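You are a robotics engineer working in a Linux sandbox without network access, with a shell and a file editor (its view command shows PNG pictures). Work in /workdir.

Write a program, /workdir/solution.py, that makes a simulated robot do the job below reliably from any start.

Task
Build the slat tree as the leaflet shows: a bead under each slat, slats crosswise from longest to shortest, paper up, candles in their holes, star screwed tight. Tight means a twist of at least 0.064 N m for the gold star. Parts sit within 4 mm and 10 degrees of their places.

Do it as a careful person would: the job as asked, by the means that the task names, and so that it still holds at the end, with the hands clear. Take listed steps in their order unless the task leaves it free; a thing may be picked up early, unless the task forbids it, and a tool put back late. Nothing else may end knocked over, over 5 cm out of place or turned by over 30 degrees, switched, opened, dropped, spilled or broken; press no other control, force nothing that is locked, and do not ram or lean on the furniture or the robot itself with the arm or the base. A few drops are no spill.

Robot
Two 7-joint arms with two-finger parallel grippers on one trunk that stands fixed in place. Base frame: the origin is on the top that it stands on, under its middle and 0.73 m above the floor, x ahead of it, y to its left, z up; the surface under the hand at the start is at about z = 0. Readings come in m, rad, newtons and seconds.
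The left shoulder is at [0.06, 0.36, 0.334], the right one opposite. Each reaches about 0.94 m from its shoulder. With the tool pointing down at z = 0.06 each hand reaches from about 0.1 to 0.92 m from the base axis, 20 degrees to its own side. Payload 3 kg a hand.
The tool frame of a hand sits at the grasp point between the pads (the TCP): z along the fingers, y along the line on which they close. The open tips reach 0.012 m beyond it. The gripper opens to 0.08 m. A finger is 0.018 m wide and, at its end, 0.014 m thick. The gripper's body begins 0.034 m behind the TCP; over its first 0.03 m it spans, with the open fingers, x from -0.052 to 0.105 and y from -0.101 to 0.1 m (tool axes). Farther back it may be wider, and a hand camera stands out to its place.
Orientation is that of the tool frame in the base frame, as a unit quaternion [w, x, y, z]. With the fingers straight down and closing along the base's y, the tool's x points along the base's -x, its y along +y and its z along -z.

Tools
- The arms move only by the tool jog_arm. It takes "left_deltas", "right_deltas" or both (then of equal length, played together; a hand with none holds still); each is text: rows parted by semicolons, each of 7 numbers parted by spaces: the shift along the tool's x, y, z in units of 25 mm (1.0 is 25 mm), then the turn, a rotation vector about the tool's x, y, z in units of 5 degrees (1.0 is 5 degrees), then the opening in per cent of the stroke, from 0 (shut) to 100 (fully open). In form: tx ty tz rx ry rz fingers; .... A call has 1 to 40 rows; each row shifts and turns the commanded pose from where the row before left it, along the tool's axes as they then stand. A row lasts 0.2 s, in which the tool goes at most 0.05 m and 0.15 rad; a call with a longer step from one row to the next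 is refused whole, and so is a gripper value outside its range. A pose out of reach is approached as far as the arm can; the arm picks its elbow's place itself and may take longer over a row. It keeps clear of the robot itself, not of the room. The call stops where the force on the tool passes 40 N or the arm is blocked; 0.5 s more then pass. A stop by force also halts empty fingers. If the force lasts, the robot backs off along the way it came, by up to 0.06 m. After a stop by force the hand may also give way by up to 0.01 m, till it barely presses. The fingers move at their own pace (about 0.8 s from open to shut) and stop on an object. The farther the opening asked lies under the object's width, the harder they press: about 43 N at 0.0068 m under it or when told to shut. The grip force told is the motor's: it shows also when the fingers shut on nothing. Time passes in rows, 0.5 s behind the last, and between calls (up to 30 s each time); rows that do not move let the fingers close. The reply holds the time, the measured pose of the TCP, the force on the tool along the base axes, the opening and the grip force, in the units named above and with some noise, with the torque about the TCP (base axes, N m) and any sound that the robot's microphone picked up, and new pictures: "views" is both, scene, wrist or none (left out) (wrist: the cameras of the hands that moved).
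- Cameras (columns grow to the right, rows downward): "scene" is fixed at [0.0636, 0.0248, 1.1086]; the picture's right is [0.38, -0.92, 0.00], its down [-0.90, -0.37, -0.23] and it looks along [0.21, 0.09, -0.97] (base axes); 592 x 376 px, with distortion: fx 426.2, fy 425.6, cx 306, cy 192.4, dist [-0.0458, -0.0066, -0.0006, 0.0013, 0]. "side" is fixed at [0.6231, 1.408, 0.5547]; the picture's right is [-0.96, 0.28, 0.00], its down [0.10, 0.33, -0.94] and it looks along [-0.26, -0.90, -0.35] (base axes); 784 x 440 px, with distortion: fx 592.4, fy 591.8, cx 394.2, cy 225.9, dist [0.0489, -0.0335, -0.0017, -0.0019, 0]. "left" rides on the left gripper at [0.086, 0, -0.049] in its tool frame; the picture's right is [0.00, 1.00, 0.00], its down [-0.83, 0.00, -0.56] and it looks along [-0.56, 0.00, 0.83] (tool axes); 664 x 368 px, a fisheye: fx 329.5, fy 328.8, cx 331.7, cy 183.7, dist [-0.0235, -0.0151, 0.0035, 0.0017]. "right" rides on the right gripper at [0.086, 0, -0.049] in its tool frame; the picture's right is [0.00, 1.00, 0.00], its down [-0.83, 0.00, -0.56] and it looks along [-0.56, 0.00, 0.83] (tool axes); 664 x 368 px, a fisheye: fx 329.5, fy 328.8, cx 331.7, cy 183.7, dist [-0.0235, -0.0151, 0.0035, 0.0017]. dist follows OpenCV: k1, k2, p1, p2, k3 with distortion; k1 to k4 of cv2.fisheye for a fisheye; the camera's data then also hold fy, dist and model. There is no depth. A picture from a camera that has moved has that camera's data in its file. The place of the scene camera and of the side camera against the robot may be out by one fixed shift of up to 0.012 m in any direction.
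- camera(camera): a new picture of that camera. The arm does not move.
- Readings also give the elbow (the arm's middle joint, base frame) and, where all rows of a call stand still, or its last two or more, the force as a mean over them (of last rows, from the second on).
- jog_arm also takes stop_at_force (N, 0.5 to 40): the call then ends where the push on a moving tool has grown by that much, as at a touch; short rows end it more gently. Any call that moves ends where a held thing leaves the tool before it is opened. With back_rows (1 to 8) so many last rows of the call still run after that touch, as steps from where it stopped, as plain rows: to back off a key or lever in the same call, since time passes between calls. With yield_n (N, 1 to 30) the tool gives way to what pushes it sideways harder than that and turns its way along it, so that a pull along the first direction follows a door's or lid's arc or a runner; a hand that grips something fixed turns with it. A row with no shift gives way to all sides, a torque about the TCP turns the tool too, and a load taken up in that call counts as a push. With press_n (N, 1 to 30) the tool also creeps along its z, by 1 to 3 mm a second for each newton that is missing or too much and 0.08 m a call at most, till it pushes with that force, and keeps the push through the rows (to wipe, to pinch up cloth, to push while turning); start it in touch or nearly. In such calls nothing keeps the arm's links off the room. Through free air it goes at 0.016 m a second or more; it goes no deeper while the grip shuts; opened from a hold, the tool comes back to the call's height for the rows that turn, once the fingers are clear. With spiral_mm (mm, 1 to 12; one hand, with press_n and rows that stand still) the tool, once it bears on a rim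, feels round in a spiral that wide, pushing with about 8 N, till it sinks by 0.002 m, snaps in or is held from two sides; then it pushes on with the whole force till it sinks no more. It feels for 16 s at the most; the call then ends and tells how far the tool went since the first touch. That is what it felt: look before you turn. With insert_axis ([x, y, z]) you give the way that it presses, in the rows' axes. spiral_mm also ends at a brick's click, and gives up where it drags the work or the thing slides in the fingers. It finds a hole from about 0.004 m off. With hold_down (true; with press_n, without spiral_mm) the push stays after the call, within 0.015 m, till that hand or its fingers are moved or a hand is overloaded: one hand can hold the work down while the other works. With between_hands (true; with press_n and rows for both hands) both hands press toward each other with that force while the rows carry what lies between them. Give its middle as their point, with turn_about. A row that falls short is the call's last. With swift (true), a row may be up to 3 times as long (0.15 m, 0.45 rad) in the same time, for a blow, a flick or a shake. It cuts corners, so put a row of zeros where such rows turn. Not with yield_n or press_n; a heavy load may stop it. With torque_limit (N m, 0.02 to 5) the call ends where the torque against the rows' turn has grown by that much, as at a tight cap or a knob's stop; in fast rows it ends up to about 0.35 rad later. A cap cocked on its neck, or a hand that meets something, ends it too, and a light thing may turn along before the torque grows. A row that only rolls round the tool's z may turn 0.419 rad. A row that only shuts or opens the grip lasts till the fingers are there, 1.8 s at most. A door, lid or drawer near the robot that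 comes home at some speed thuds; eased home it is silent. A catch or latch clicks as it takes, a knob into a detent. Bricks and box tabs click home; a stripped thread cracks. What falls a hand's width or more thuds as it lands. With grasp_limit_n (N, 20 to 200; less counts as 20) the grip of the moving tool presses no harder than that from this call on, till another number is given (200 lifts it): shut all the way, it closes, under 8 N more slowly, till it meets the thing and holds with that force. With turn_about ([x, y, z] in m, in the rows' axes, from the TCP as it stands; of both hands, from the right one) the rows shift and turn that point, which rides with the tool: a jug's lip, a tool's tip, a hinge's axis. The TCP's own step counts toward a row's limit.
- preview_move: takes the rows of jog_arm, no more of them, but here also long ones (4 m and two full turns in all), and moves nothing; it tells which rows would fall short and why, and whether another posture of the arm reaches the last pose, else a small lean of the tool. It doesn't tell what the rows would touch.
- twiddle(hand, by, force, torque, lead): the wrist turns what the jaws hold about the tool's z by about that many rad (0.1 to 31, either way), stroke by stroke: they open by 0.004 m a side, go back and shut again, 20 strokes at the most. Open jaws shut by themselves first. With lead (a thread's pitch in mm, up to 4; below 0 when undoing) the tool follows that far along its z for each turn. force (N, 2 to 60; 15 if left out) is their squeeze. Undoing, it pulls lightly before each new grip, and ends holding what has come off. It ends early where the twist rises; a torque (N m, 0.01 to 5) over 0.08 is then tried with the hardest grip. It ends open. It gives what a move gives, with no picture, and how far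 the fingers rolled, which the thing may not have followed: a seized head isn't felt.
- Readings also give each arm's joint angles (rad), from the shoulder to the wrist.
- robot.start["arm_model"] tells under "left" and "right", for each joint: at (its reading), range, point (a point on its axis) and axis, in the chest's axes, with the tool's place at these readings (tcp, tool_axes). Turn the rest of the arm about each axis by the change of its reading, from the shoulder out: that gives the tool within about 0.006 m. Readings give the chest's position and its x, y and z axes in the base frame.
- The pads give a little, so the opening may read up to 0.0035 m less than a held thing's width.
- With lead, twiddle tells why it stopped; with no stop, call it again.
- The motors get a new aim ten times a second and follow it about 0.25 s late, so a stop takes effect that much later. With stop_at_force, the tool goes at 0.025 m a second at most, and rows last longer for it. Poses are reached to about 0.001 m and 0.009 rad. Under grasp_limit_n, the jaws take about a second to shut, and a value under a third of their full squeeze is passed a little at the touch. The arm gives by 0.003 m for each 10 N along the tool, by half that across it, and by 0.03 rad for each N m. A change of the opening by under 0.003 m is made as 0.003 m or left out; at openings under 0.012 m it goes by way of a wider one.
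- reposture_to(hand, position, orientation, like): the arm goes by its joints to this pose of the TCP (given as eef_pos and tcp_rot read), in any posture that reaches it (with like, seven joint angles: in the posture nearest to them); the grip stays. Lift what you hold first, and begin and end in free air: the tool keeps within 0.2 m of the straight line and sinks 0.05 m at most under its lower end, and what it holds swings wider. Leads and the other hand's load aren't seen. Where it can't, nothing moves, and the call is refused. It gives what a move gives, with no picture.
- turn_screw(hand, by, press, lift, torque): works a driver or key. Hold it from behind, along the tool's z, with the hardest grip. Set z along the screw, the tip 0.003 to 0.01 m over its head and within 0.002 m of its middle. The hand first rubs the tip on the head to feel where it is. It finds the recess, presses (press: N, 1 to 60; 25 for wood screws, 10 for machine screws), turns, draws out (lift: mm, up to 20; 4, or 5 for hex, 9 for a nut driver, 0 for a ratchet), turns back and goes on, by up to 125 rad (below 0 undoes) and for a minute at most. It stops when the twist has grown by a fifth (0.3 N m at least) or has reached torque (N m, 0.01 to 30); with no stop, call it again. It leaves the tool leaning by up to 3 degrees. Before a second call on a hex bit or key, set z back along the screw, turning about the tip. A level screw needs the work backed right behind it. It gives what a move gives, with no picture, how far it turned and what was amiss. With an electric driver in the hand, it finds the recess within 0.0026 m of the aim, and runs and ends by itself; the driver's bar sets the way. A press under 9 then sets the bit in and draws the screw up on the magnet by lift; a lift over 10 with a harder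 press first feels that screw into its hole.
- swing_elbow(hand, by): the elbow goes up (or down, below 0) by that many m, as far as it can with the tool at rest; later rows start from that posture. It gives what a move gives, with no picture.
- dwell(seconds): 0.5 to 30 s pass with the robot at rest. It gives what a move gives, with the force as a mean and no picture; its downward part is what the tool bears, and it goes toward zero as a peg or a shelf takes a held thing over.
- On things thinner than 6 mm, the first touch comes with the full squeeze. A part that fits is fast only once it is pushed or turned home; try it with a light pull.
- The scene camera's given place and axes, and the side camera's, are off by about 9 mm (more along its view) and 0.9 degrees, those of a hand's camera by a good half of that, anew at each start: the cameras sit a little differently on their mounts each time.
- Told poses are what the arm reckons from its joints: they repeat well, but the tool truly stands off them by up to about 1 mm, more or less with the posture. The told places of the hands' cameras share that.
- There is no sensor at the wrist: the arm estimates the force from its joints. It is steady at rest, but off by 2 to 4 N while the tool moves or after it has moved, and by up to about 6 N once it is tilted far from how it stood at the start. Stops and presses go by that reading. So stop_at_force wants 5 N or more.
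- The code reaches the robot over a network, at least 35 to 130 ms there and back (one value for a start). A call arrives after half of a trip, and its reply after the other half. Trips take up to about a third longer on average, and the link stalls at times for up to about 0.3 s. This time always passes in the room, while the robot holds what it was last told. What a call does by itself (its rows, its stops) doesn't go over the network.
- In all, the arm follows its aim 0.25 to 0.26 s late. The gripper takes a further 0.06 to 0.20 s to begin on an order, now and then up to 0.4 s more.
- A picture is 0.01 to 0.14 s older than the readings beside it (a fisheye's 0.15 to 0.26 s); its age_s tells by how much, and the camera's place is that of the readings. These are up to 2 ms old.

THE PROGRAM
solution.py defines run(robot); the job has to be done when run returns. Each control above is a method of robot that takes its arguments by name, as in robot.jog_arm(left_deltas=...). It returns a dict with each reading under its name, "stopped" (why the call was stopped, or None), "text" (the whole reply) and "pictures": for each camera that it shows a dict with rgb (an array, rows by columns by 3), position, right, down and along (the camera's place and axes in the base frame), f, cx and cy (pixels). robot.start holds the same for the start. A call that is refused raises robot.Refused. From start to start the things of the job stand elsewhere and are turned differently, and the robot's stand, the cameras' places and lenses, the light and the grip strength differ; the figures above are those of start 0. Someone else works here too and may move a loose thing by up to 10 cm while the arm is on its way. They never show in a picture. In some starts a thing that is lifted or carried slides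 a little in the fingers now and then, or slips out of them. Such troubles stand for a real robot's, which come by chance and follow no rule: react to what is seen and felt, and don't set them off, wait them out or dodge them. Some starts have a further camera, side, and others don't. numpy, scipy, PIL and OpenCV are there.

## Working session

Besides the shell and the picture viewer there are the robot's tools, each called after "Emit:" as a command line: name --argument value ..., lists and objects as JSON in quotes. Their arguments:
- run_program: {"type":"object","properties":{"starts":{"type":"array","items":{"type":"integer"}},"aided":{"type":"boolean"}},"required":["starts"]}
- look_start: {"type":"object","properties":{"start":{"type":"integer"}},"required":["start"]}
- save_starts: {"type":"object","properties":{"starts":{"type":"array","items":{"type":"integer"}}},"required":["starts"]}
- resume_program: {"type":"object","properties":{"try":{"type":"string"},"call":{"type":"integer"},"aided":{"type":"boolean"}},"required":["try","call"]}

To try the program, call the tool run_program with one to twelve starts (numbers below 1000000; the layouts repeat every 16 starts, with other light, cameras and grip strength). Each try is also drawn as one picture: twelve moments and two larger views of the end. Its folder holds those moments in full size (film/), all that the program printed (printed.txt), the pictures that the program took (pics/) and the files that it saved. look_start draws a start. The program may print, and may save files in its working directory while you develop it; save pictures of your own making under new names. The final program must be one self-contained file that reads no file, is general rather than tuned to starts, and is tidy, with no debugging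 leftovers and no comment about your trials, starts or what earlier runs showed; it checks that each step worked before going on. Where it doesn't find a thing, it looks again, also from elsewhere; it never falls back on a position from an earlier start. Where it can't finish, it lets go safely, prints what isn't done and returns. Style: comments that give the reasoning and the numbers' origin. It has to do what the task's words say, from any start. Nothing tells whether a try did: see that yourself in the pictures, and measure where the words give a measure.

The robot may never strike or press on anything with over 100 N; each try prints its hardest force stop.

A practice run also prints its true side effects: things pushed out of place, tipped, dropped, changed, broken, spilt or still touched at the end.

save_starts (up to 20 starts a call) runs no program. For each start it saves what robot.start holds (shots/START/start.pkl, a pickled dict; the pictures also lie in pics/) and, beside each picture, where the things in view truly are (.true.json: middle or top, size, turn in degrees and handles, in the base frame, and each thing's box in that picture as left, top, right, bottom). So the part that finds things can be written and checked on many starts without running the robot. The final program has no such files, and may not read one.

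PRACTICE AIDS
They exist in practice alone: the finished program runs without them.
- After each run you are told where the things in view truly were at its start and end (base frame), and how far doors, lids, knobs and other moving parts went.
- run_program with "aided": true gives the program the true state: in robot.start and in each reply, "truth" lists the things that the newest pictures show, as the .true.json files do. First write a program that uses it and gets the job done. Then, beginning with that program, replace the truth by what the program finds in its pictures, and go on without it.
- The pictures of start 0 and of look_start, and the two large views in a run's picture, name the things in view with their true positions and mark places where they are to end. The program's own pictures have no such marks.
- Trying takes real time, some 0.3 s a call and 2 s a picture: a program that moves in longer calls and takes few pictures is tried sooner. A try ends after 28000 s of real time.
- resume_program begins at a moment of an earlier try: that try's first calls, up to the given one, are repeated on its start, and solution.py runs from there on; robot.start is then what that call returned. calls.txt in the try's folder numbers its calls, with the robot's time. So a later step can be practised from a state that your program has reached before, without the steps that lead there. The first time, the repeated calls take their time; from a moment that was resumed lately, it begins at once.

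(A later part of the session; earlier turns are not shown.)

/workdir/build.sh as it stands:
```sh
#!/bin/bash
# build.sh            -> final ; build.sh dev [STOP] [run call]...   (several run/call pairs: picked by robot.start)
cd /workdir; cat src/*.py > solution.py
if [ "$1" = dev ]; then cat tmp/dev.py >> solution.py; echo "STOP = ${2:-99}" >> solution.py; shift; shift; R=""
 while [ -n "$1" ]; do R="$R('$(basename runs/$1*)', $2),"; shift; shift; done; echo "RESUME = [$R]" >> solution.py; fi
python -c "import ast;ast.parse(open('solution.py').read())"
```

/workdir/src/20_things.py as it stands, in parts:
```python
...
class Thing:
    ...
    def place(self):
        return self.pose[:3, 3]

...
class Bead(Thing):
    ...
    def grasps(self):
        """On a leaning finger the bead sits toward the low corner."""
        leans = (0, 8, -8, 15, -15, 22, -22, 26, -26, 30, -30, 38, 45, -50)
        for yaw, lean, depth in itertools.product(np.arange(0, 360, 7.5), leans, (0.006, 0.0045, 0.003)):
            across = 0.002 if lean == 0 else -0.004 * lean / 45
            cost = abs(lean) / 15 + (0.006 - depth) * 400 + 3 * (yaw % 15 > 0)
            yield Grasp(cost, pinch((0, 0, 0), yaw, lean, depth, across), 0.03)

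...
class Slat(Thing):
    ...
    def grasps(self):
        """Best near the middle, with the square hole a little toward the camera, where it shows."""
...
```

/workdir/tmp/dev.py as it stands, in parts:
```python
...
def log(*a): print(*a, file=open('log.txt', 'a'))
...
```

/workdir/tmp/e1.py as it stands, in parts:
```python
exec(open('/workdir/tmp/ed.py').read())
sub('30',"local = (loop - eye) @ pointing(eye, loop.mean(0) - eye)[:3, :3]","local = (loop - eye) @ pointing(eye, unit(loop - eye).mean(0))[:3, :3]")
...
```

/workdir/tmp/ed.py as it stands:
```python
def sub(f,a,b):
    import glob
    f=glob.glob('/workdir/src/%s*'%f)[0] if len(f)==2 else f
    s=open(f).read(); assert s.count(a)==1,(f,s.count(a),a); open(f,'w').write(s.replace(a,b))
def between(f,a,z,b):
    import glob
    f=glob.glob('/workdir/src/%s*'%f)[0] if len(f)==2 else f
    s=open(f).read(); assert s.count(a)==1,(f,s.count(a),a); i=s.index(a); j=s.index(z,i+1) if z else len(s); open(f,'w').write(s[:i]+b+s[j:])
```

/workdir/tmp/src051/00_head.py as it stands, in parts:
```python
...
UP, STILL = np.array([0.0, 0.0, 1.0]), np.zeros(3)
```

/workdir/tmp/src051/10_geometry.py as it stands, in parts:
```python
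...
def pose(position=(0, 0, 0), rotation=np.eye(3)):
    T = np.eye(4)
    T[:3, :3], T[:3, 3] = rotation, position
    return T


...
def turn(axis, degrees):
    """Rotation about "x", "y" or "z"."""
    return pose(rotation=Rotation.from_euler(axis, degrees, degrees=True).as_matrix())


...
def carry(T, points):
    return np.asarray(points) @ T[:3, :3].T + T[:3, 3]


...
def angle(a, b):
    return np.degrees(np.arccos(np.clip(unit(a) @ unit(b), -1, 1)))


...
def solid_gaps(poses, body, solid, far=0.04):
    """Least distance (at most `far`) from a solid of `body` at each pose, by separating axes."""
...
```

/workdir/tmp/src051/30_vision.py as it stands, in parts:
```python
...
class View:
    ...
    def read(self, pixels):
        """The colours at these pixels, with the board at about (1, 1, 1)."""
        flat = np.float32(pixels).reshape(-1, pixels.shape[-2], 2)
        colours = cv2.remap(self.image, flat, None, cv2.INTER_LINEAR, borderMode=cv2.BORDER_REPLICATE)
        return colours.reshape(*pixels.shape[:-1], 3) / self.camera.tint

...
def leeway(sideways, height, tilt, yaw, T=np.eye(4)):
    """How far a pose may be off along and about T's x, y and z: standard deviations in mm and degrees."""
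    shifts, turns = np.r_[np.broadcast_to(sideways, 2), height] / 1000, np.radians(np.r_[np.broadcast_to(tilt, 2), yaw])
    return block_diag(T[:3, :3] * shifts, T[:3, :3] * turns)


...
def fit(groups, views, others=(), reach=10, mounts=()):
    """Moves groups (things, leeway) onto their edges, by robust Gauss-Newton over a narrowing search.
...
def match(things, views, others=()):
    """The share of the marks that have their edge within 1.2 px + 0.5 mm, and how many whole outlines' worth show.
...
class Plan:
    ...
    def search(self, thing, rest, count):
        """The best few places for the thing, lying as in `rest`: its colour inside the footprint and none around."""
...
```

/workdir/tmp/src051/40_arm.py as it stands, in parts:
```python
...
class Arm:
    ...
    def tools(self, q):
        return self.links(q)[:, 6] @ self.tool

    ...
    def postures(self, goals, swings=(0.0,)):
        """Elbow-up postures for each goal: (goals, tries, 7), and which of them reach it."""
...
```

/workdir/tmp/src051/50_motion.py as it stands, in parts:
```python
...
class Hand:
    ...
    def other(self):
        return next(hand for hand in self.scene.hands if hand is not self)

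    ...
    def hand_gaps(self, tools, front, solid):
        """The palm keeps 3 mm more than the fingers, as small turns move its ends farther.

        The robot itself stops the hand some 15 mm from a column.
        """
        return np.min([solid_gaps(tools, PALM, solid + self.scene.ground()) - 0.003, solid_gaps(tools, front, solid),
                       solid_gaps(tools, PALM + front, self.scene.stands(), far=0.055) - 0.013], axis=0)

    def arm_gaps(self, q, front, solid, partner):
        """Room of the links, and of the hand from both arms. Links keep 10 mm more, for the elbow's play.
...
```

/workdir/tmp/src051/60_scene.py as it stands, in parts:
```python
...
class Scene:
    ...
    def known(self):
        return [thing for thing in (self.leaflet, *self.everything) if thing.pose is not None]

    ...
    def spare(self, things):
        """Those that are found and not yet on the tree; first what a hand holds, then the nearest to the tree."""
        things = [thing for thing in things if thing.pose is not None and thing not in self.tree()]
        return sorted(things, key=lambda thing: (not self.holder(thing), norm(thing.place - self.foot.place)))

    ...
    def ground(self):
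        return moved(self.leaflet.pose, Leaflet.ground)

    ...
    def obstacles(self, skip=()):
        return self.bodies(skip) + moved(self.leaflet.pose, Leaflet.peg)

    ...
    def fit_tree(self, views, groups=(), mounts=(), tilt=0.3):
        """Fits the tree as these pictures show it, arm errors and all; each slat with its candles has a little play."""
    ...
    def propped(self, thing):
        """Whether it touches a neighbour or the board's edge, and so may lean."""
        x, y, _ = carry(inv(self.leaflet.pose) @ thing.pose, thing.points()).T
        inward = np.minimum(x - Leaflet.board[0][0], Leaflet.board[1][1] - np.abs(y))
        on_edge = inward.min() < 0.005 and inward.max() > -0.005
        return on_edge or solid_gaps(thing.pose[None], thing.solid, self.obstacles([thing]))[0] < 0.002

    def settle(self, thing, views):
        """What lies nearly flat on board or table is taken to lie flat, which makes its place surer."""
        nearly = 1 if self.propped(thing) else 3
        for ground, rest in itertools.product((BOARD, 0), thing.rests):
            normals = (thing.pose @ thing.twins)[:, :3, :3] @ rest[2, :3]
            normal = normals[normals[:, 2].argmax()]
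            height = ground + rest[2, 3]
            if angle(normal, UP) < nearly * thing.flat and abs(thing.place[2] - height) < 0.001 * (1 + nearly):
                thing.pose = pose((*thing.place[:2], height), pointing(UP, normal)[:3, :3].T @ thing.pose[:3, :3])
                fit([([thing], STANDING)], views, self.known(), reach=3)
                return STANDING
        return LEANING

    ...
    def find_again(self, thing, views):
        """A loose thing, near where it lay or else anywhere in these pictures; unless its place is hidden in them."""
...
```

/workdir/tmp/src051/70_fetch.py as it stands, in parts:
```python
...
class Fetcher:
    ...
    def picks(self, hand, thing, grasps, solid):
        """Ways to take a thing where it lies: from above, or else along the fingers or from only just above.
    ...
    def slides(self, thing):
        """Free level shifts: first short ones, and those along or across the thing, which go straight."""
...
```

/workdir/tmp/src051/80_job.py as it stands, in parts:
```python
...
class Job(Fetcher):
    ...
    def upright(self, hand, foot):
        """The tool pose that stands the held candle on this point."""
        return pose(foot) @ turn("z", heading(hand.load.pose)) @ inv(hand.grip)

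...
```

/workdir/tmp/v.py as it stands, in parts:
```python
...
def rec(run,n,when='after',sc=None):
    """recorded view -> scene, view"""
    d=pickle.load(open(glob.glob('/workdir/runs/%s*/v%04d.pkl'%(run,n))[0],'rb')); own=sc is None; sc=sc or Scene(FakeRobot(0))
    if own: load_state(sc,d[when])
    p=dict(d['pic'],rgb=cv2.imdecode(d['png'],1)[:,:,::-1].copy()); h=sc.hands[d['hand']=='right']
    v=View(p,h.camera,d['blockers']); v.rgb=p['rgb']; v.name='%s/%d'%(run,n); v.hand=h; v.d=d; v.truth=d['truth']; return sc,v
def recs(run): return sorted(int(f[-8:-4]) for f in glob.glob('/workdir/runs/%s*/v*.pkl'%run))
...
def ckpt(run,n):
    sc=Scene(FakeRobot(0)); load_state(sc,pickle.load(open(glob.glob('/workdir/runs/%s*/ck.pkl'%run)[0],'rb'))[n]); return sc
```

```bash
cd /workdir && cat src/40_arm.py && cat > tmp/t3.py <<'EOF'
exec(open('/workdir/tmp/v.py').read())
for run,n in (('051_start570',340),('051_start490',195)):
    sc=ckpt(run,n); job=Job(sc); b=min(sc.beads,key=lambda b:norm(b.place-[.127,-.132,0]))
    print(run,b.place*1000,'axis',b.pose[:3,2],'tilt %.0f'%angle(b.pose[:3,2],UP),'edge',carry(sc.leaflet.pose,(-.345,-.4,0))*1000, 'corner',carry(sc.leaflet.pose,(-.345,-.44,0))*1000)
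    solid=sc.obstacles([b])
    for h in sc.hands:
        def spy(tools,costs,front,rise,solid,partner=None):
            rise=np.broadcast_to(rise,(len(tools),3))
            a=solid_gaps(tools,front,sc.ground(),far=.002)>.0005; T=tools[a]; H=T.copy(); H[:,:3,3]+=rise[a]
            g=np.minimum(h.hand_gaps(T,front,solid),h.hand_gaps(H,front,solid))>.001; T=T[g]; H=H[g]
            q,good=h.arm.postures(T,(0.0,0.7,-0.7,1.4,-1.4)); idx=np.nonzero(good)[0]; q=q[good]
            r=h.arm_gaps(q,front,solid,h.other.rest) if len(q) else np.zeros(0)
            print('  ',h.name,len(tools),'ground',a.sum(),'hand',g.sum(),'ik',len(set(idx)),'arm',(r>0).sum(),'best',np.sort(r)[-3:]*1000)
            print('     hand-ok z axes',sorted({(int(round(np.degrees(np.arctan2(t[1,2],t[0,2]))/30)*30),int(round(angle(-t[:3,2],UP)/10)*10)) for t in T}))
            print('     ik-ok',sorted({(int(round(np.degrees(np.arctan2(t[1,2],t[0,2]))/30)*30),int(round(angle(-t[:3,2],UP)/10)*10)) for t in T[idx]}))
            return iter(())
        h.reaches=spy; list(job.picks(h,b,list(b.grasps()),solid)); del h.reaches
    print('  slides',[(s[:2]*1000).round().tolist() for s in job.slides(b)][:14])
EOF
python tmp/t3.py
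```

```text
# ---------------------------------------------------------------------------------------------
# The arms' kinematics and shape
# ---------------------------------------------------------------------------------------------

# The hand in its tool frame, from the data sheet and from pictures taken with the other hand:
# body, the box on its -x side, the camera's stalk and the camera on its +x side.
PALM = (block((-0.021, 0.021), (-0.101, 0.101), (-0.06, -0.034))
        + block((-0.032, 0.032), (-0.104, 0.102), (-0.13, -0.06))
        + block((-0.052, -0.02), (-0.017, 0.017), (-0.078, -0.041))
        + block((-0.04, 0.04), (-0.007, 0.007), (-0.007, 0.007), shift(0.06, 0, -0.072) @ turn("y", -24))
        + block((-0.016, 0.016), (-0.017, 0.017), (-0.028, 0.002), shift(0.086, 0, -0.049) @ turn("y", -34)))
SWEEP = drum(0.11, (-0.13, -0.034))  # what it passes through while the wrist rolls


def fingers(gap):
    solid = []
    for side in (-1, 1):
        solid += block((-0.009, 0.009), sorted((side * gap / 2, side * (gap / 2 + 0.014))), (-0.008, TIP))
        solid += block((-0.011, 0.011), sorted((side * (gap / 2 + 0.004), side * (gap / 2 + 0.026))), (-0.034, -0.008))
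    return solid


class Arm:
    """Joint axes from the robot's own model, with balls around the links."""

    def __init__(self, name, start):
        model = start["arm_model"][name]
        chest = pose(start["chest position"], np.array(start["chest axes"]).T)
        self.name = name
        self.zero = np.array(model["at"])
        self.low, self.high = np.array(model["range"]).T
        self.low[3] = 0.75  # the elbow is straight at 0.47; this keeps 7 mm of reach in hand
        self.points = carry(chest, model["point"])
        self.axes = unit(np.array(model["axis"]) @ chest[:3, :3].T)
        self.tool = chest @ pose(model["tcp"], Rotation.from_matrix(np.array(model["tool_axes"]).T).as_matrix())
        self.shoulder = self.points[1]
        self.sense = np.sign(self.axes[0, 2])  # the left arm counts its rolling joints the other way

        # Link sizes as the scene camera shows them. The forearm passes the wrist on one side.
        p, a, z = self.points, self.axes, self.tool[:3, 2]
        upper, fore = unit(p[2] - p[1]), a[4] * np.sign(a[4] @ (p[4] - p[3]))
        balls = [(0, p[1] - d * UP, 0.058) for d in (0.1, 0.16)]
        balls += [(0, p[1] + d * a[1], 0.062) for d in (-0.07, 0, 0.07)]
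        balls += [(0, p[1] - 0.075 * UP - 0.045 * self.sense * a[1], 0.058)]
        balls += [(1, p[1] + d * upper, 0.06) for d in (0.1, 0.17, 0.24, 0.3)]
        balls += [(3, p[3] + d * a[3], 0.06) for d in (-0.055, 0, 0.055)]
        balls += [(3, p[4] - d * fore, 0.06) for d in (0.33, 0.27, 0.21)]
        balls += [(4, p[4] - d * fore + 0.08 * self.sense * a[5], 0.04) for d in (0.15, 0.11, 0.06)]
        balls += [(4, p[4] + 0.07 * self.sense * a[5], 0.058), (5, p[4], 0.055)]
        balls += [(5, p[6] - d * z, 0.055) for d in (0.147, 0.087)] + [(6, p[6] - 0.032 * z, 0.05)]
        self.link, self.centres, self.radii = (np.array(column) for column in zip(*balls))
        at = pose(self.shoulder * [1, 1, 0])
        # The column, measured by touch: from 40 to 150 mm up it is wider than it looks.
        self.stand = (drum(0.072, (0, 0.04), at) + drum(0.089, (0.038, 0.15), at @ shift(0.011), boxes=8)
                      + block((-0.15, 0.0), (-0.095, 0.095), (0, 0.02), at)
                      + block((-0.15, 0.0), (-0.07, 0.07), (0, 0.13), at))

    def links(self, q):
        """How each link has moved from where the model gives it: (postures, 7, 4, 4)."""
        steps = np.tile(np.eye(4), (len(q), 7, 1, 1))
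        turns = ((q - self.zero)[:, :, None] * self.axes).reshape(-1, 3)
        steps[..., :3, :3] = Rotation.from_rotvec(turns).as_matrix().reshape(-1, 7, 3, 3)
        steps[..., :3, 3] = self.points - np.einsum("njab,jb->nja", steps[..., :3, :3], self.points)
        for j in range(1, 7):
            steps[:, j] = steps[:, j - 1] @ steps[:, j]
        return steps

    def tools(self, q):
        return self.links(q)[:, 6] @ self.tool

    def balls(self, q):
        links = self.links(q)[:, self.link]
        return np.einsum("nbij,bj->nbi", links[..., :3, :3], self.centres) + links[..., :3, 3]

    def strain(self, q):
        """A cost of postures, and its slope: near a joint's end, or with the elbow swung out."""
        over = np.maximum(0.35 - (self.high - q), 0) - np.maximum(0.35 - (q - self.low), 0)
        swing = np.array([0, 0, 0.25, 0, 0.1, 0, 0])
        return (8 * over ** 2 + swing * q ** 2).sum(-1), 16 * over + 2 * swing * q

    def solve(self, q, goals, rounds=40, ease=0.0):
        """Damped least squares from the postures q. With `ease` the elbow also seeks less strain."""
        q = q.copy()
        for i in range(rounds + 1):
            links = self.links(q)
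            tools = links[:, 6] @ self.tool
            miss = np.c_[goals[:, :3, 3] - tools[:, :3, 3],
                         0.3 * rotvec(goals[:, :3, :3] @ tools[:, :3, :3].transpose(0, 2, 1))]
            if i == rounds:
                return q, norm(miss, axis=1) < 0.001
            axes = np.einsum("njab,jb->nja", links[..., :3, :3], self.axes)
            points = np.einsum("njab,jb->nja", links[..., :3, :3], self.points) + links[..., :3, 3]
            J = np.concatenate([np.cross(axes, tools[:, None, :3, 3] - points), 0.3 * axes], axis=2)
            wish = -np.clip(ease * self.strain(q)[1], -0.15, 0.15) * (i < rounds - 6)
            rest = miss - np.einsum("nja,nj->na", J, wish)
            step = wish + (J @ np.linalg.solve(J.transpose(0, 2, 1) @ J + 1e-4 * np.eye(6), rest[..., None]))[..., 0]
            step /= np.maximum(1, np.abs(step).max(axis=1, keepdims=True) / 0.4)
            q = np.clip(q + step, self.low + 0.02, self.high - 0.02)

    def postures(self, goals, swings=(0.0,)):
        """Elbow-up postures for each goal: (goals, tries, 7), and which of them reach it."""
        wrists = goals[:, :3, 3] - 0.2 * goals[:, :3, 2] - self.shoulder
        bearing = np.arctan2(wrists[:, 1], wrists[:, 0])
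        yaw = np.arctan2(-goals[:, 0, 1], goals[:, 1, 1])
        roll = wrap(self.sense * (bearing - yaw) - (self.low[6] + self.high[6]) / 2, 2 * np.pi)
        seeds = np.tile([0, 0, 0, 2.3, 0, 0.85, 0], (len(goals), len(swings), 1)).astype(float)
        seeds[..., 0] = self.sense * bearing[:, None] - swings
        seeds[..., 2] = swings
        seeds[..., 6] = (roll + (self.low[6] + self.high[6]) / 2)[:, None]
        seeds = np.clip(seeds, self.low + 0.1, self.high - 0.1).reshape(-1, 7)
        q, reached = self.solve(seeds, np.repeat(goals, len(swings), axis=0), ease=0.15)
        return q.reshape(len(goals), -1, 7), reached.reshape(len(goals), -1)
051_start570 [ 125.46 -131.97   13.01] axis [ 0.59  0.04 -0.81] tilt 144 edge [ 133.86 -170.95    9.49] corner [ 133.83 -210.95    9.49]Traceback (most recent call last):
  File "/workdir/tmp/t3.py", line 17, in <module>
    h.reaches=spy; list(job.picks(h,b,list(b.grasps()),solid)); del h.reaches
                   ~~~~^^^^^^^^^^^^^^^^^^^^^^^^^^^^^^^^^^^^^^^
  File "<string>", line 1577, in picks
  File "/workdir/tmp/t3.py", line 11, in spy
    q,good=h.arm.postures(T,(0.0,0.7,-0.7,1.4,-1.4)); idx=np.nonzero(good)[0]; q=q[good]
           ~~~~~~~~~~~~~~^^^^^^^^^^^^^^^^^^^^^^^^^^^
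  File "<string>", line 768, in postures
ValueError: cannot reshape array of size 0 into shape (0,newaxis,7)
```

```bash
cd /workdir && python - <<'EOF'
exec(open('tmp/ed.py').read())
sub('60','''        nearly = 1 if self.propped(thing) else 3
''','''        if thing in self.beads and thing.pose[2, 2] < 0:  # its two ends are alike, and its grips are for the upper
            thing.pose = thing.pose @ turn("x", 180)
        nearly = 1 if self.propped(thing) else 3
''')
EOF
cat > tmp/t4.py <<'EOF'
exec(open('/workdir/tmp/v.py').read())
sc=ckpt('051_start570',340); job=Job(sc); b=min(sc.beads,key=lambda b:norm(b.place-[.127,-.132,0])); sc.settle(b,[])
for h in sc.hands:
    W=list(itertools.islice(job.picks(h,b,list(b.grasps()),sc.obstacles([b])),30)); print(h.name,len(W),[round(w.cost,1) for w in W[:5]])
EOF
python tmp/t4.py; for s in 495 564 567 568 569; do echo "== $s"; grep -B7 "TROUBLE" runs/051_start$s/log.txt | grep -v "   off" | cut -c1-135; done; for s in runs/051_*; do echo "$(basename $s) presses: $(grep 'pressed' $s/log.txt | awk '{print $2}' | tr '\n' ' ')"; done
```

```text
left 30 [np.float64(6.9), np.float64(7.3), np.float64(7.6), np.float64(9.1), np.float64(9.8)]
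right 30 [np.float64(13.5), np.float64(14.8), np.float64(14.2), np.float64(14.9), np.float64(14.9)]
== 495
   #268 jog_ r t=523 [359.  153.9 196.7] F [-1.   0.5 -1. ] Tz 0.07 gap 43.0  
   #269 jog_ r t=525 [313.2 154.7 245.7] F [ 1.3 -1.3 -0.7] Tz 0.09 gap 43.0  
   #271 camera right
     tree 1 0.92/0.14 [357.5 130.3   9.3] h-1.6 tilt 0.09 
     fit 110 mm slat False 0.64/0.43 [357.5 130.1 173.4] h-91.6 
  TROUBLE the 110 mm slat isn't to be seen in its place
== 564
   #66 jog_ r t=156 [486.2 103.8  22.4] F [0.9 1.4 0.6] Tz -0.01 gap 43.0 stop_=10  
   #67 jog_ r t=157 [486.2 103.8  22.3] F [0.8 1.4 0.7] Tz -0.01 gap 0.0  
   #68 jog_ r t=159 [486.2 103.8  22.3] F [0.7 1.5 0.6] Tz -0.01 gap 43.2  
   #69 jog_ r t=160 [486.5 104.3  82.3] F [ 0.6  0.9 -1.3] Tz 0.02 gap 43.2  
  TROUBLE the fingers missed the bead
== 567
     fit 230 mm slat True 0.95/0.63 [373.5 550.5  15.5] h90.0 
   #86 jog_ l t=184 [373.9 558.9  82.6] F [ 2.6 -1.2  0.8] Tz 0.05 gap 43.0  
   #87 jog_ l t=190 [374.2 558.8  33.5] F [2.4 0.6 0.4] Tz 0.00 gap 43.0 stop_=10 STOP stopped in row 23 (left hand): the force on the 
   #88 jog_ l t=191 [373.6 558.5  82.1] F [ 2.2 -0.9 -0.1] Tz -0.09 gap 43.0  
  TROUBLE the fingers missed the 230 mm slat
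== 568
   #318 jog_ l t=637 [357.6 117.6 105.2] F [ 3.  -0.2  1.5] Tz 0.33 gap 23.9  
   #319 jog_ l t=643 [356.6 117.7  44.6] F [2.6 0.4 1.4] Tz 0.36 gap 23.9 stop_=10  
   #320 jog_ l t=644 [356.6 117.6  44.6] F [2.8 0.4 1.4] Tz 0.34 gap 9.7  
   #321 jog_ l t=646 [356.2 117.3 104.7] F [ 1.8 -0.4 -0.2] Tz -0.01 gap 9.4  
  TROUBLE the candle's hole is out of the left hand's reach
== 569
     fit 140 mm slat True 0.98/0.81 [323.4 648.1  16. ] h88.2 
   #216 jog_ l t=425 [324.5 656.1  82.7] F [ 0.2 -0.4 -0.7] Tz 0.00 gap 43.2  
   #217 jog_ l t=430 [324.2 657.1  22.9] F [0.6 0.6 1.2] Tz 0.08 gap 43.2 stop_=10  
   #218 jog_ l t=432 [324.3 657.1  22.9] F [0.6 0.6 1.1] Tz 0.06 gap 29.4  
   #219 jog_ l t=434 [324.1 656.4  82.7] F [ 1.1 -0.3  0.2] Tz -0.09 gap 0.0 STOP stopped in row 5 (left hand): the held thing left the
  TROUBLE the 140 mm slat slipped out of the fingers
--
   #337 jog_ l t=663 [503.7 525.8  25.9] F [ 0.   0.6 -0.2] Tz 0.05 gap 43.2 stop_=10  
   #338 jog_ l t=664 [503.2 525.6  26.1] F [1.2 0.3 0.2] Tz -0.10 gap 29.1  
   #339 jog_ l t=665 [503.7 526.1  83.7] F [ 1.   1.  -0.2] Tz -0.09 gap 29.1  
   #340 repo l t=668 [504.4 526.3 310.3] F [0.  1.1 0.2] Tz 0.03 gap 29.1  
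   #341 repo l t=669 [494.8 468.4 301.3] F [-1.  -0.1 -0.3] Tz -0.06 gap 0.0 STOP stopped (left hand): the held thing left the tool; th
  TROUBLE the 80 mm slat slipped out of the fingers
--
     fit 80 mm slat True 0.96/1.00 [456.7 455.1  15.5] h71.7 
   #385 jog_ l t=750 [449.2 430.9  84.4] F [-0.7 -0.3  0.2] Tz -0.23 gap 42.9  
   #386 jog_ l t=755 [448.3 429.5  24.4] F [ 0.6 -0.9  0. ] Tz -0.12 gap 42.9 stop_=10  
   #387 jog_ l t=756 [448.3 429.5  24.5] F [ 0.6 -0.9  0.4] Tz -0.11 gap 29.1  
   #388 jog_ l t=757 [448.9 430.1  72.2] F [ 0.6 -1.2  0.1] Tz -0.09 gap 0.0 STOP stopped in row 4 (left hand): the held thing left the
  TROUBLE the 80 mm slat slipped out of the fingers
051_start484 presses: 0.4 -0.2 0.8 1.0 0.2 -0.1 
051_start487 presses: -0.1 0.2 -0.3 -0.5 1.1 0.4 
051_start490 presses: -0.1 0.8 0.8 -0.4 -0.2 1.1 
051_start495 presses: 1.1 0.9 1.0 -0.2 0.7 1.0 
051_start562 presses: -0.1 0.5 0.3 -0.3 1.1 0.7 
051_start564 presses: -0.5 0.6 0.1 -0.6 0.7 0.9 
051_start565 presses: 0.1 -0.2 0.1 0.7 -0.3 0.0 
051_start567 presses: -0.1 0.4 0.1 -0.0 0.3 0.9 
051_start568 presses: -0.6 0.7 -0.6 -0.1 0.3 -0.5 
051_start569 presses: -0.3 -0.0 0.7 -0.7 0.1 0.0 
051_start570 presses: 
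051_start575 presses: 0.0 -0.0 0.4 10.0 -0.1 -0.6 1.1 
```

```bash
cd /workdir && awk '/STEP 12 0/{p=1} /STEP 12 2/{p=0} p' runs/051_start495/log.txt | grep -v "camera\|repo" | cut -c1-125 | grep -v "   off" | tail -32; cat > tmp/t5.py <<'EOF'
exec(open('/workdir/tmp/v.py').read())
for d in sorted(glob.glob('/workdir/runs/05[01]_*')):
    run=d.split('/')[-1]; N=recs(run)[-8:]; sc,_=rec(run,N[-1]); V=[rec(run,n,sc=sc)[1] for n in N]
    if len(sc.lit)<6: continue
    sc.fit_tree(V); o=[]
    for (slat,socket),c in sc.lit.items():
        b=c.pose
        for i in range(2): fit([([c],leeway(.3,2,6,1))],V,sc.known(),reach=5)
        e=(carry(c.pose,(0,0,.0245))-carry(b,(0,0,.0245)))*1000
        o.append('%4.1f %4.1f %2.0f°'%(norm(e[:2]),e[2],angle(c.pose[:3,2],UP)))
    print(run[-3:],' | '.join(o))
EOF
python tmp/t5.py
```

```text
   #369 jog_ r t=727 [359.4 238.1 100.1] F [ 2.1  1.4 -0.7] Tz -0.05 gap 9.9 stop_=12  
     fit 230 mm slat True 0.69/0.64 0.68/0.65 0.69/0.64 0.54/0.57 [357.3 130.2  66.5] h-90.7 
     pressed 1.1
   #372 jog_ r t=730 [359.4 238.1 100.1] F [ 2.1  0.6 -0.7] Tz -0.05 gap 23.7  
   #373 jog_ r t=732 [359.6 237.7 129.4] F [ 1.9  1.3 -0.8] Tz 0.00 gap 23.7 stop_=20  
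     tree 1 0.85/0.21 [357.8 130.6   9.6] h-1.4 tilt 0.01 
     fit candle True 0.91/0.78 [358.8 232.7  62.3] h-90.5 
STEP 12 1 call 375 t=732 real 1052 cpu 117
     way candle 2.6s right cost 4.5 grasp 0.0 lean 21 yaw 119
     way candle 1.7s right cost 4.5 grasp 0.0 lean 21 yaw 119
     fit candle True 0.83/0.80 [406.8 -78.1  11.5] h72.2 
     way candle 1.8s right cost 3.9 grasp 0.0 lean 16 yaw 118
     fit candle True 0.84/0.81 [405.4 -80.2  11.3] h76.6 
   #383 jog_ r t=744 [407.5 -83.2 105.5] F [-1.4 -0.2 -0.9] Tz 0.06 gap 23.7  
   #384 jog_ r t=750 [409.  -81.7  43.4] F [-0.6  0.  -1.4] Tz 0.11 gap 23.7 stop_=10  
   #385 jog_ r t=751 [409.1 -81.7  43.5] F [-0.6  0.  -1.2] Tz 0.10 gap 9.7  
   #386 jog_ r t=752 [406.3 -83.9 105.1] F [-0.2 -1.4 -1.1] Tz -0.01 gap 9.7  
     fit candle True 0.96/0.49 [356.2  37.2  91. ] h59.4 
     tree 1 0.85/0.15 [357.8 130.3   9.9] h-1.3 tilt 0.04 held-rod(tool) [ 86.5   1.1 -34.7] grip [ 3.5 -0.5 35.4]
   #391 jog_ r t=759 [354.8  13.1 111.4] F [-1.   0.  -1.3] Tz 0.08 gap 9.7  
   #392 jog_ r t=760 [355.   12.7 101.4] F [-3.1 -0.3 -1.8] Tz 0.01 gap 9.7  
     fit 230 mm slat True 0.96/0.62 [358.8 131.   66.7] h-90.4 
   #395 jog_ r t=762 [354.6  12.8 111.2] F [-3.3 -0.7 -1.6] Tz -0.04 gap 9.7  
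     felt foot [-1.7  0.6 -0.4] hole [-0.2  1.  -0.1]
   #396 jog_ r t=763 [361.9  12.8 109.7] F [-2.  -1.  -1.2] Tz -0.01 gap 9.7  
   #397 jog_ r t=768 [361.9  13.5  96.4] F [-3.7  1.  -1.3] Tz -0.08 gap 9.7 stop_=12  
     fit 230 mm slat True 0.97/0.68 [358.4 131.2  66.8] h-90.9 
     pressed 0.9
   #400 jog_ r t=770 [361.6  13.6  96.9] F [-3.2 -0.4 -1. ] Tz -0.07 gap 23.7  
   #401 jog_ r t=772 [361.7  13.2 126.9] F [-2.6 -0.8 -2.5] Tz -0.05 gap 23.7 stop_=20  
     tree 1 0.79/0.28 [358.2 129.9   9.8] h-1.2 tilt 0.06 
     fit candle True 0.91/0.78 [357.   27.8  62.8] h-90.7 
480  0.4  0.0  1° |  0.2  0.7  0° |  0.5  0.2  1° |  0.2 -0.1  1° |  0.2  1.1  0° |  0.1  1.5  1°
481  0.2 -0.7  0° |  0.4  0.9  1° |  0.3  2.0  1° |  0.3 -0.0  0° |  0.2  0.8  0° |  0.4 -0.4  1°
482  0.1  0.9  0° |  0.2  0.2  0° |  0.2  0.2  0° |  0.2  1.1  1° |  0.6  1.9  2° |  0.2 -0.3  1°
483  0.5  1.1  1° |  0.9  0.3  2° |  0.2 -0.0  0° |  0.2  0.8  1° |  0.4  0.4  1° |  0.7  1.7  1°
485  0.0  0.5  0° |  0.5 -0.4  1° |  0.2 -0.3  0° |  0.2 -0.1  1° |  0.4  0.2  0° |  0.5  0.2  1°
486  0.3  0.9  1° |  0.2  0.5  0° |  0.1 -0.1  0° |  0.3  1.1  1° |  0.1  1.0  0° |  0.4 -0.1  1°
488  0.7  0.7  2° |  0.3  0.4  1° |  0.4 -0.2  1° |  0.3 -0.0  0° |  0.4  0.8  1° |  0.5  0.3  1°
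489  0.5  0.0  1° |  0.7  1.4  1° |  0.4  1.2  1° |  0.7 -0.3  2° |  0.6  1.5  1° |  0.2  0.6  1°
491  0.1  1.3  0° |  0.2 -0.2  1° |  0.2  0.4  0° |  0.1  0.1  0° |  0.4 -0.2  1° |  0.2  1.1  0°
492  0.7  1.4  1° |  0.2  1.4  0° |  0.6 -1.1  1° |  0.3  0.3  1° |  0.8  1.7  2° |  0.6  0.2  2°
493  0.3  0.9  1° |  0.6 -0.1  2° |  0.3  0.2  0° |  0.1 -0.1  0° |  0.2  0.6  0° |  0.3  0.6  1°
494  0.3 -0.5  1° |  0.2  0.3  1° |  0.1 -0.5  0° |  0.2 -0.1  1° |  0.0  0.2  1° |  0.4  0.3  1°
484  0.7  0.4  1° |  0.7  0.2  2° |  0.4  1.5  1° |  0.1  1.0  0° |  0.3  1.1  0° |  1.0  1.1  2°
487  0.1 -0.5  0° |  0.4  1.0  1° |  0.6  0.2  1° |  0.3 -1.0  1° |  0.3  1.7  1° |  0.4  1.2  1°
490  1.3  0.7  3° |  0.1  0.8  0° |  0.4  0.7  1° |  0.4 -0.0  1° |  0.3  0.5  1° |  0.3  1.4  0°
495  0.7  1.4  2° |  0.2  1.1  0° |  0.3  1.4  1° |  0.1  2.4  0° |  0.3  1.9  1° |  2.9  1.8  7°
562  0.8  0.8  2° |  0.8  1.0  2° |  0.9 -0.4  2° |  0.4  0.4  1° |  0.2  2.1  0° |  0.1  1.6  0°
564  0.2 -1.0  0° |  0.5 -0.6  1° |  0.2  0.3  0° |  0.1  0.1  0° |  0.6 -0.6  1° |  0.5 -0.1  1°
565  0.3  0.9  1° |  0.2 -0.2  0° |  0.0  0.2  0° |  0.3  1.6  1° |  0.3  0.3  1° |  0.3  1.2  1°
567  0.3 -0.6  1° |  0.1  0.3  0° |  0.1  0.5  0° |  0.1  0.3  1° |  0.5  0.4  1° |  0.3  0.8  1°
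568  0.5  0.3  1° |  0.5  1.9  1° |  0.5 -0.6  1° |  0.3  0.3  1° |  0.1  0.9  0° |  0.7  1.1  2°
569  0.2  0.4  0° |  0.1  0.7  0° |  0.2  0.8  0° |  0.1  0.8  1° |  0.2  1.1  1° |  0.2  0.4  0°
575  0.9  1.3  2° |  0.2  0.9  0° |  0.2  0.5  1° |  1.4  0.3  4° |  0.3  0.8  1° |  0.2  2.1  0°
```

```bash
cd /workdir && cat > tmp/t6.py <<'EOF'
exec(open('/workdir/tmp/v.py').read())
import re
tot=0
for d in sorted(glob.glob('/workdir/runs/05[01]_*')):
    run=d.split('/')[-1]; L=open(d+'/log.txt').read().split('\n')
    for i,l in enumerate(L[:-2]):
        m=re.match(r'\s+#(\d+) camera',l); k=re.search(r'fit candle True.*\[ *([-\d.]+) +([-\d.]+) +([-\d.]+) *\]',L[i+1])
        if m and k and float(k.group(3))<20:
            n=int(m.group(1)); sc,v=rec(run,n,'before'); p=np.array(list(map(float,k.groups())))/1000; c=min(sc.spare(sc.candles),key=lambda c:norm(c.place-p)); b=c.pose
            sc.find_again(c,[v]); tot+=1
            if angle(c.pose[:3,2],UP)>1.5 or norm(c.place-b[:3,3])>.003: print(run[-3:],n,'tilt %.0f'%angle(c.pose[:3,2],UP),(c.place-b[:3,3])*1000,'z %.1f'%(c.place[2]*1000))
print(tot)
EOF
python tmp/t6.py; grep -n "^STANDING\|^LEANING\|^UPRIGHT" src/*.py
```

```text
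480 338 tilt 0 [ 3.   -0.13 -0.73] z 9.5
480 395 tilt 0 [3.53 1.4  0.27] z 9.5
480 447 tilt 0 [3.32 0.65 0.47] z 9.5
482 392 tilt 0 [2.81 1.61 0.8 ] z 9.5
488 466 tilt 0 [ 2.81  1.71 -1.32] z 9.5
488 535 tilt 0 [ 3.36 -0.12 -1.33] z 9.5
489 497 tilt 7 [-2.99  3.51 -0.83] z 7.4
489 500 tilt 0 [ 1.3  -1.95  2.08] z 9.5
492 390 tilt 0 [3.17 2.41 0.68] z 9.5
492 419 tilt 0 [2.39 1.82 0.64] z 9.5
495 379 tilt 6 [ 4.27 -4.62  0.77] z 11.5
495 382 tilt 0 [-0.31 -2.57 -2.01] z 9.5
495 437 tilt 0 [ 2.69  0.81 -1.83] z 9.5
495 463 tilt 0 [ 2.79  1.62 -0.66] z 9.5
562 453 tilt 0 [2.44 2.76 0.75] z 9.5
565 408 tilt 0 [3.32 1.32 0.3 ] z 9.5
568 460 tilt 0 [2.79 1.66 0.34] z 9.5
142
src/30_vision.py:154:STANDING = leeway(20, 0.1, 0.1, 30)
src/30_vision.py:155:UPRIGHT = leeway(3, 2, 2, 10)
src/30_vision.py:156:LEANING = leeway(20, 6, 25, 30)
```

```bash
cd /workdir && python - <<'EOF'
exec(open('tmp/ed.py').read())
sub('60','''        """Whether it touches a neighbour or the board's edge, and so may lean."""
''','''        """Whether it touches a neighbour or the board's edge, and so may lean. The rack holds its candles upright."""
        if thing in self.candles and angle(thing.pose[:3, 2], UP) < 20:
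            return False
''')
EOF
./build.sh; grep -A70 TROUBLE runs/051_start567/log.txt | grep "fit 230" | head -3 | cut -c1-150; grep -h "TROUBLE.*slipped" runs/0[45]*/log.txt | sort | uniq -c; grep -h -B1 "TROUBLE.*slipped" runs/0[45]*/log.txt | grep "#" | cut -c1-60
```

```text
     fit 230 mm slat False 0.45/5.81  
     fit 230 mm slat False 0.05/5.86 0.06/5.75 0.04/5.76 0.04/5.66 0.04/5.57 0.04/5.45 0.02/5.39 0.02/5.28..25  
     fit 230 mm slat True 0.45/5.81 0.90/6.03 [358.  491.6  14.9] h89.8 
      3   TROUBLE the 110 mm slat slipped out of the fingers
      1   TROUBLE the 140 mm slat slipped out of the fingers
      1   TROUBLE the 170 mm slat slipped out of the fingers
      2   TROUBLE the 200 mm slat slipped out of the fingers
      2   TROUBLE the 230 mm slat slipped out of the fingers
      3   TROUBLE the 80 mm slat slipped out of the fingers
      2   TROUBLE the bead slipped out of the fingers
      1   TROUBLE the candle slipped out of the fingers
      1   TROUBLE the star slipped out of the fingers
   #116 jog_ l t=250 [373.2 557.5  80.5] F [ 1.  -1.4 -0.6] 
   #123 jog_ l t=235 [172.6  26.8  75.7] F [-1.1 -1.3 -2.9] 
   #272 jog_ r t=525 [ 327.7 -230.1   61.4] F [-1.8  0.9  1.
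   #646 jog_ l t=1254 [192.4   3.7  90.1] F [-0.2  0.5 -0.5]
   #255 repo r t=497 [332.8  90.2 190.2] F [-1.9  0.7  1.7] 
   #93 repo r t=198 [259.8   8.3  73.3] F [-0.3 -0.9 -0.2] T
   #139 repo l t=288 [287.5 558.6 108.7] F [-1.6 -1.9  0.9] 
   #247 repo r t=471 [ 473.1 -126.9  164.4] F [-2.3  0.2  0.
   #492 jog_ l t=1141 [535.6 593.2  85.7] F [ 1.2 -2.9  0. ]
   #268 repo l t=502 [424.2 446.2 163.5] F [-0.8 -0.1 -0.5] 
   #133 jog_ l t=268 [239.1 588.5  85.4] F [ 1.1 -0.3 -0.9] 
   #526 jog_ l t=1020 [167.9  27.1  73.7] F [-0.3 -2.2 -1.6]
   #90 jog_ l t=193 [373.3 459.4  82.2] F [-1.1  2.1  0.3] T
   #219 jog_ l t=434 [324.1 656.4  82.7] F [ 1.1 -0.3  0.2] 
   #341 repo l t=669 [494.8 468.4 301.3] F [-1.  -0.1 -0.3] 
   #388 jog_ l t=757 [448.9 430.1  72.2] F [ 0.6 -1.2  0.1] 
```

```bash
cd /workdir && rm -rf tmp/src052 && cp -r src tmp/src052 && sed -n 1,152p src/30_vision.py
```

```text
# ---------------------------------------------------------------------------------------------
# Pictures, and fitting the things' outlines to the edges in them
# ---------------------------------------------------------------------------------------------

# The materials' R, G and B as multiples of the work board's, measured in the hand cameras' pictures.
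COLOURS = {"green": (0.43, 0.84, 0.68), "red": (1.03, 0.4, 0.47), "gold": (1.06, 0.98, 0.52),
           "wood": (1.2, 1.06, 0.88), **dict.fromkeys(("white", "wax", "wax on paper"), (1.59, 1.67, 1.88))}
# From a camera's told pose to its true one, and the colour in which it shows the board.
Camera = collections.namedtuple("Camera", "correction tint")


class View:
    """One picture of a hand camera. `mount` is its told pose; `blockers` is what of the robot may hide things."""

    def __init__(self, picture, camera, blockers):
        axes = np.array([picture["right"], picture["down"], picture["along"]]).T
        self.mount = pose(picture["position"], Rotation.from_matrix(axes).as_matrix())
        self.camera, self.blockers = camera, blockers
        self.focal, self.centre = np.array([picture["f"], picture["fy"]]), np.array([picture["cx"], picture["cy"]])
        self.lens = np.r_[picture["dist"][::-1], 1]
        self.size = np.array(picture["rgb"].shape[1::-1])
        self.image = cv2.GaussianBlur(np.float32(picture["rgb"] / np.median(picture["rgb"][::4, ::4, 1])), (0, 0), 0.6)

    @property
    def pose(self):
        return self.mount @ self.camera.correction

    def read(self, pixels):
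        """The colours at these pixels, with the board at about (1, 1, 1)."""
        flat = np.float32(pixels).reshape(-1, pixels.shape[-2], 2)
        colours = cv2.remap(self.image, flat, None, cv2.INTER_LINEAR, borderMode=cv2.BORDER_REPLICATE)
        return colours.reshape(*pixels.shape[:-1], 3) / self.camera.tint

    def project(self, points):
        T = self.pose
        local = (points - T[:3, 3]) @ T[:3, :3]
        out = norm(local[..., :2], axis=-1, keepdims=True) + 1e-12
        theta = np.minimum(np.arctan2(out, local[..., 2:]), 1.4)
        return self.centre + self.focal * local[..., :2] / out * theta * np.polyval(self.lens, theta ** 2)

    def shows(self, pixels):
        """Inside the picture and inside the fisheye's circle, which ends at about one focal length."""
        inside = ((pixels > 2) & (pixels < self.size - 3)).all(-1)
        return inside & (norm((pixels - self.centre) / self.focal, axis=-1) < 0.97)


def contrasts(outline):
    """Two sets of weights on R, G and B whose sums fall where the outline's material ends; a third tells its hue.

    On white that is plain brightness; wax in the shade is no brighter than wood, but bluer, and it is redder than
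    the green paper. Else the first sum is 0 on the material in any shade and below 0 on the board, so that a dark
    side face makes no edge against the top. The depth of the colour tells it from the black fingers, and under a
    sheen. A hole may be dark or show bare wood.
    """
    colour, nothing = unit(COLOURS[outline.colour]), np.zeros(3)
    shaded, depth = unit(colour * colour.sum() - 1), unit(colour - 0.95 * colour.mean())
    plain = {"wax": (-0.4, -1, 2), "wax on paper": (1.28, -1.51, 0.25), "white": colour / 1.5, "wood": shaded}
    if outline.colour in plain:
        return np.array([plain[outline.colour], nothing, nothing])
    white = unit(COLOURS["white"])
    hue = colour - (colour @ white) * white
    return np.array([(depth, colour / 2), (shaded, depth)][outline.kind != "hole"] + (hue / (hue @ hue),))


Marks = collections.namedtuple("Marks", "points pixels normals slopes weights kinds total")


def marks(thing, view, others):
    """Points on the thing's outlines that should show as edges, with their normals (away from the material)."""
    eye = view.pose[:3, 3]
    parts, cones = [], []
    for outline in thing.outlines:
        loop = carry(thing.pose, outline.points)
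        if outline.kind == "solid":
            local = (loop - eye) @ pointing(eye, unit(loop - eye).mean(0))[:3, :3]
            flat = np.float32(local[:, :2] / np.abs(local[:, 2:]))
            loop = loop[cv2.convexHull(flat[:, None], returnPoints=False)[:, 0]]
        sides = np.roll(loop, -1, axis=0) - loop
        facing = outline.kind == "solid" or unit(np.cross(sides[0], sides[1])) @ unit(eye - loop.mean(0)) > 0.2
        outward = unit(np.cross(loop - eye, sides))
        outward *= -np.sign(outward @ (loop.mean(0) - eye))[:, None]
        # One mark for every 3 px, but fewer on long sides, so that a slat's short ends count too.
        rays, distances = unit(loop - eye), norm(loop - eye, axis=1)
        arcs = 2 * np.arcsin(norm(rays - np.roll(rays, -1, axis=0), axis=1) / 2) + 1e-9
        counts = np.cumsum(np.r_[0, np.minimum(arcs * view.focal[0] / 3, np.maximum(arcs * view.focal[0] / 12, 20))])
        index, shares = np.divmod(np.interp(np.arange(0.5, counts[-1] * facing), counts, np.arange(len(counts))), 1)
        index = index.astype(int)
        before = distances[index] * np.sin(shares * arcs[index])
        after = np.roll(distances, -1)[index] * np.sin((1 - shares) * arcs[index])
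        shares = before / (before + after)  # even steps in the picture, by the law of sines
        hole = outline.kind == "hole"
        parts.append((loop[index] + shares[:, None] * sides[index], sides[index], outward[index] * (-1 if hole else 1),
                      np.tile(contrasts(outline), (len(index), 1, 1)),
                      np.full(len(index), "hole" if hole else outline.colour)))
        if not hole:
            cones.append((outward, norm(loop.mean(0) - eye), outline.colour))
    points, sides, outward, weights, kinds = (np.concatenate(column) for column in zip(*parts))

    # An edge doesn't show where something hides it, or where its own colour lies beside it.
    beside = points + outward * norm(points - eye, axis=1, keepdims=True) * 2 / view.focal[0] - eye
    keep = np.ones(len(points), bool)
    for planes, distance, colour in cones:
        covered = ((beside @ planes.T).max(axis=1) < 0) & (kinds != "hole")
        keep &= ~(covered & ((kinds == colour) | (norm(points - eye, axis=1) > distance)))
    total = keep.sum()
    pixels = view.project(points)
    keep &= view.shows(pixels)
    others = [other for other in others if other is not thing]
    alike = [box for other in others if other.colour == thing.colour != "white" for box in other.body()]
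    keep[keep] = ~hidden(eye, eye + 3 * beside[keep], alike)
    nearer = points + 0.003 * unit(eye - points)
    keep[keep] = ~hidden(eye, nearer[keep], view.blockers + [box for other in others for box in other.body()])

    points, pixels = points[keep], pixels[keep]
    slopes = (view.project(points[:, None] + 1e-5 * np.eye(3)) - pixels[:, None]) / 1e-5
    normals = unit(np.einsum("nij,ni->nj", slopes, sides[keep])[:, ::-1] * [1, -1])
    slopes = np.einsum("nij,nj->ni", slopes, normals)
    signs = np.sign((slopes * outward[keep]).sum(axis=1, keepdims=True))
    return Marks(points, pixels, normals * signs, slopes * signs, weights[keep], kinds[keep], total)


def edges(found, view, reach):
    """For each mark, how many px along its normal the material ends (nan if not within `reach`)."""
    if not len(found.points):
        return np.zeros(0)
    blur = max(0.8, reach / 5)
    steps = np.arange(-int(2 * reach + 6 * blur + 4), int(2 * reach + 6 * blur + 4) + 1) / 2
    normals = found.normals[:, None]
    lines = found.pixels[:, None] + steps[:, None] * normals
    colours = np.mean([view.read(lines + along * normals[..., ::-1] * [1, -1]) for along in (-1, 0, 1)], axis=0)
    profiles = found.weights @ colours.transpose(0, 2, 1)
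    profiles[:, 2] /= norm(colours, axis=-1) + 0.1  # the hue: 1 on the material, 0 on white
    inner, outer = (np.roll(profiles, side * int(2 * blur + 3), axis=-1) for side in (1, -1))
    # The slopes, scaled to the height of a step that the lens has blurred by about 1 px. Noise is about 0.02.
    drops = -ndimage.gaussian_filter1d(profiles[:, :2], 2 * blur, order=1, mode="nearest") * 5 * np.hypot(blur, 1.1)
    peaks = (drops > np.roll(drops, 1, axis=-1)) & (drops >= np.roll(drops, -1, axis=-1)) & (drops > 0.07)
    peaks[:, 0] &= inner[:, 0] > 0.55 * outer[:, 0]
    peaks[:, 1] &= (outer[:, 2] < 0.7 * inner[:, 2]) | (found.kinds == "hole")[:, None]
    peaks &= (((inner[:, 2] > 0.15) | (inner[:, 2] == 0)) & (np.abs(steps) <= reach) & view.shows(lines))[:, None]
    merits = peaks * np.sqrt(np.abs(drops)) * np.exp(-0.7 * (steps / reach) ** 2)
    which, best = np.divmod(merits.reshape(len(lines), -1).argmax(axis=1), len(steps))
    a, b, c = (drops[np.arange(len(best)), which, np.clip(best + i, 0, len(steps) - 1)] for i in (-1, 0, 1))
    return np.where(peaks.any(axis=(1, 2)), steps[best] + 0.25 * (a - c) / (a - 2 * b + c - 1e-9), np.nan)


def leeway(sideways, height, tilt, yaw, T=np.eye(4)):
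    """How far a pose may be off along and about T's x, y and z: standard deviations in mm and degrees."""
    shifts, turns = np.r_[np.broadcast_to(sideways, 2), height] / 1000, np.radians(np.r_[np.broadcast_to(tilt, 2), yaw])
    return block_diag(T[:3, :3] * shifts, T[:3, :3] * turns)
```

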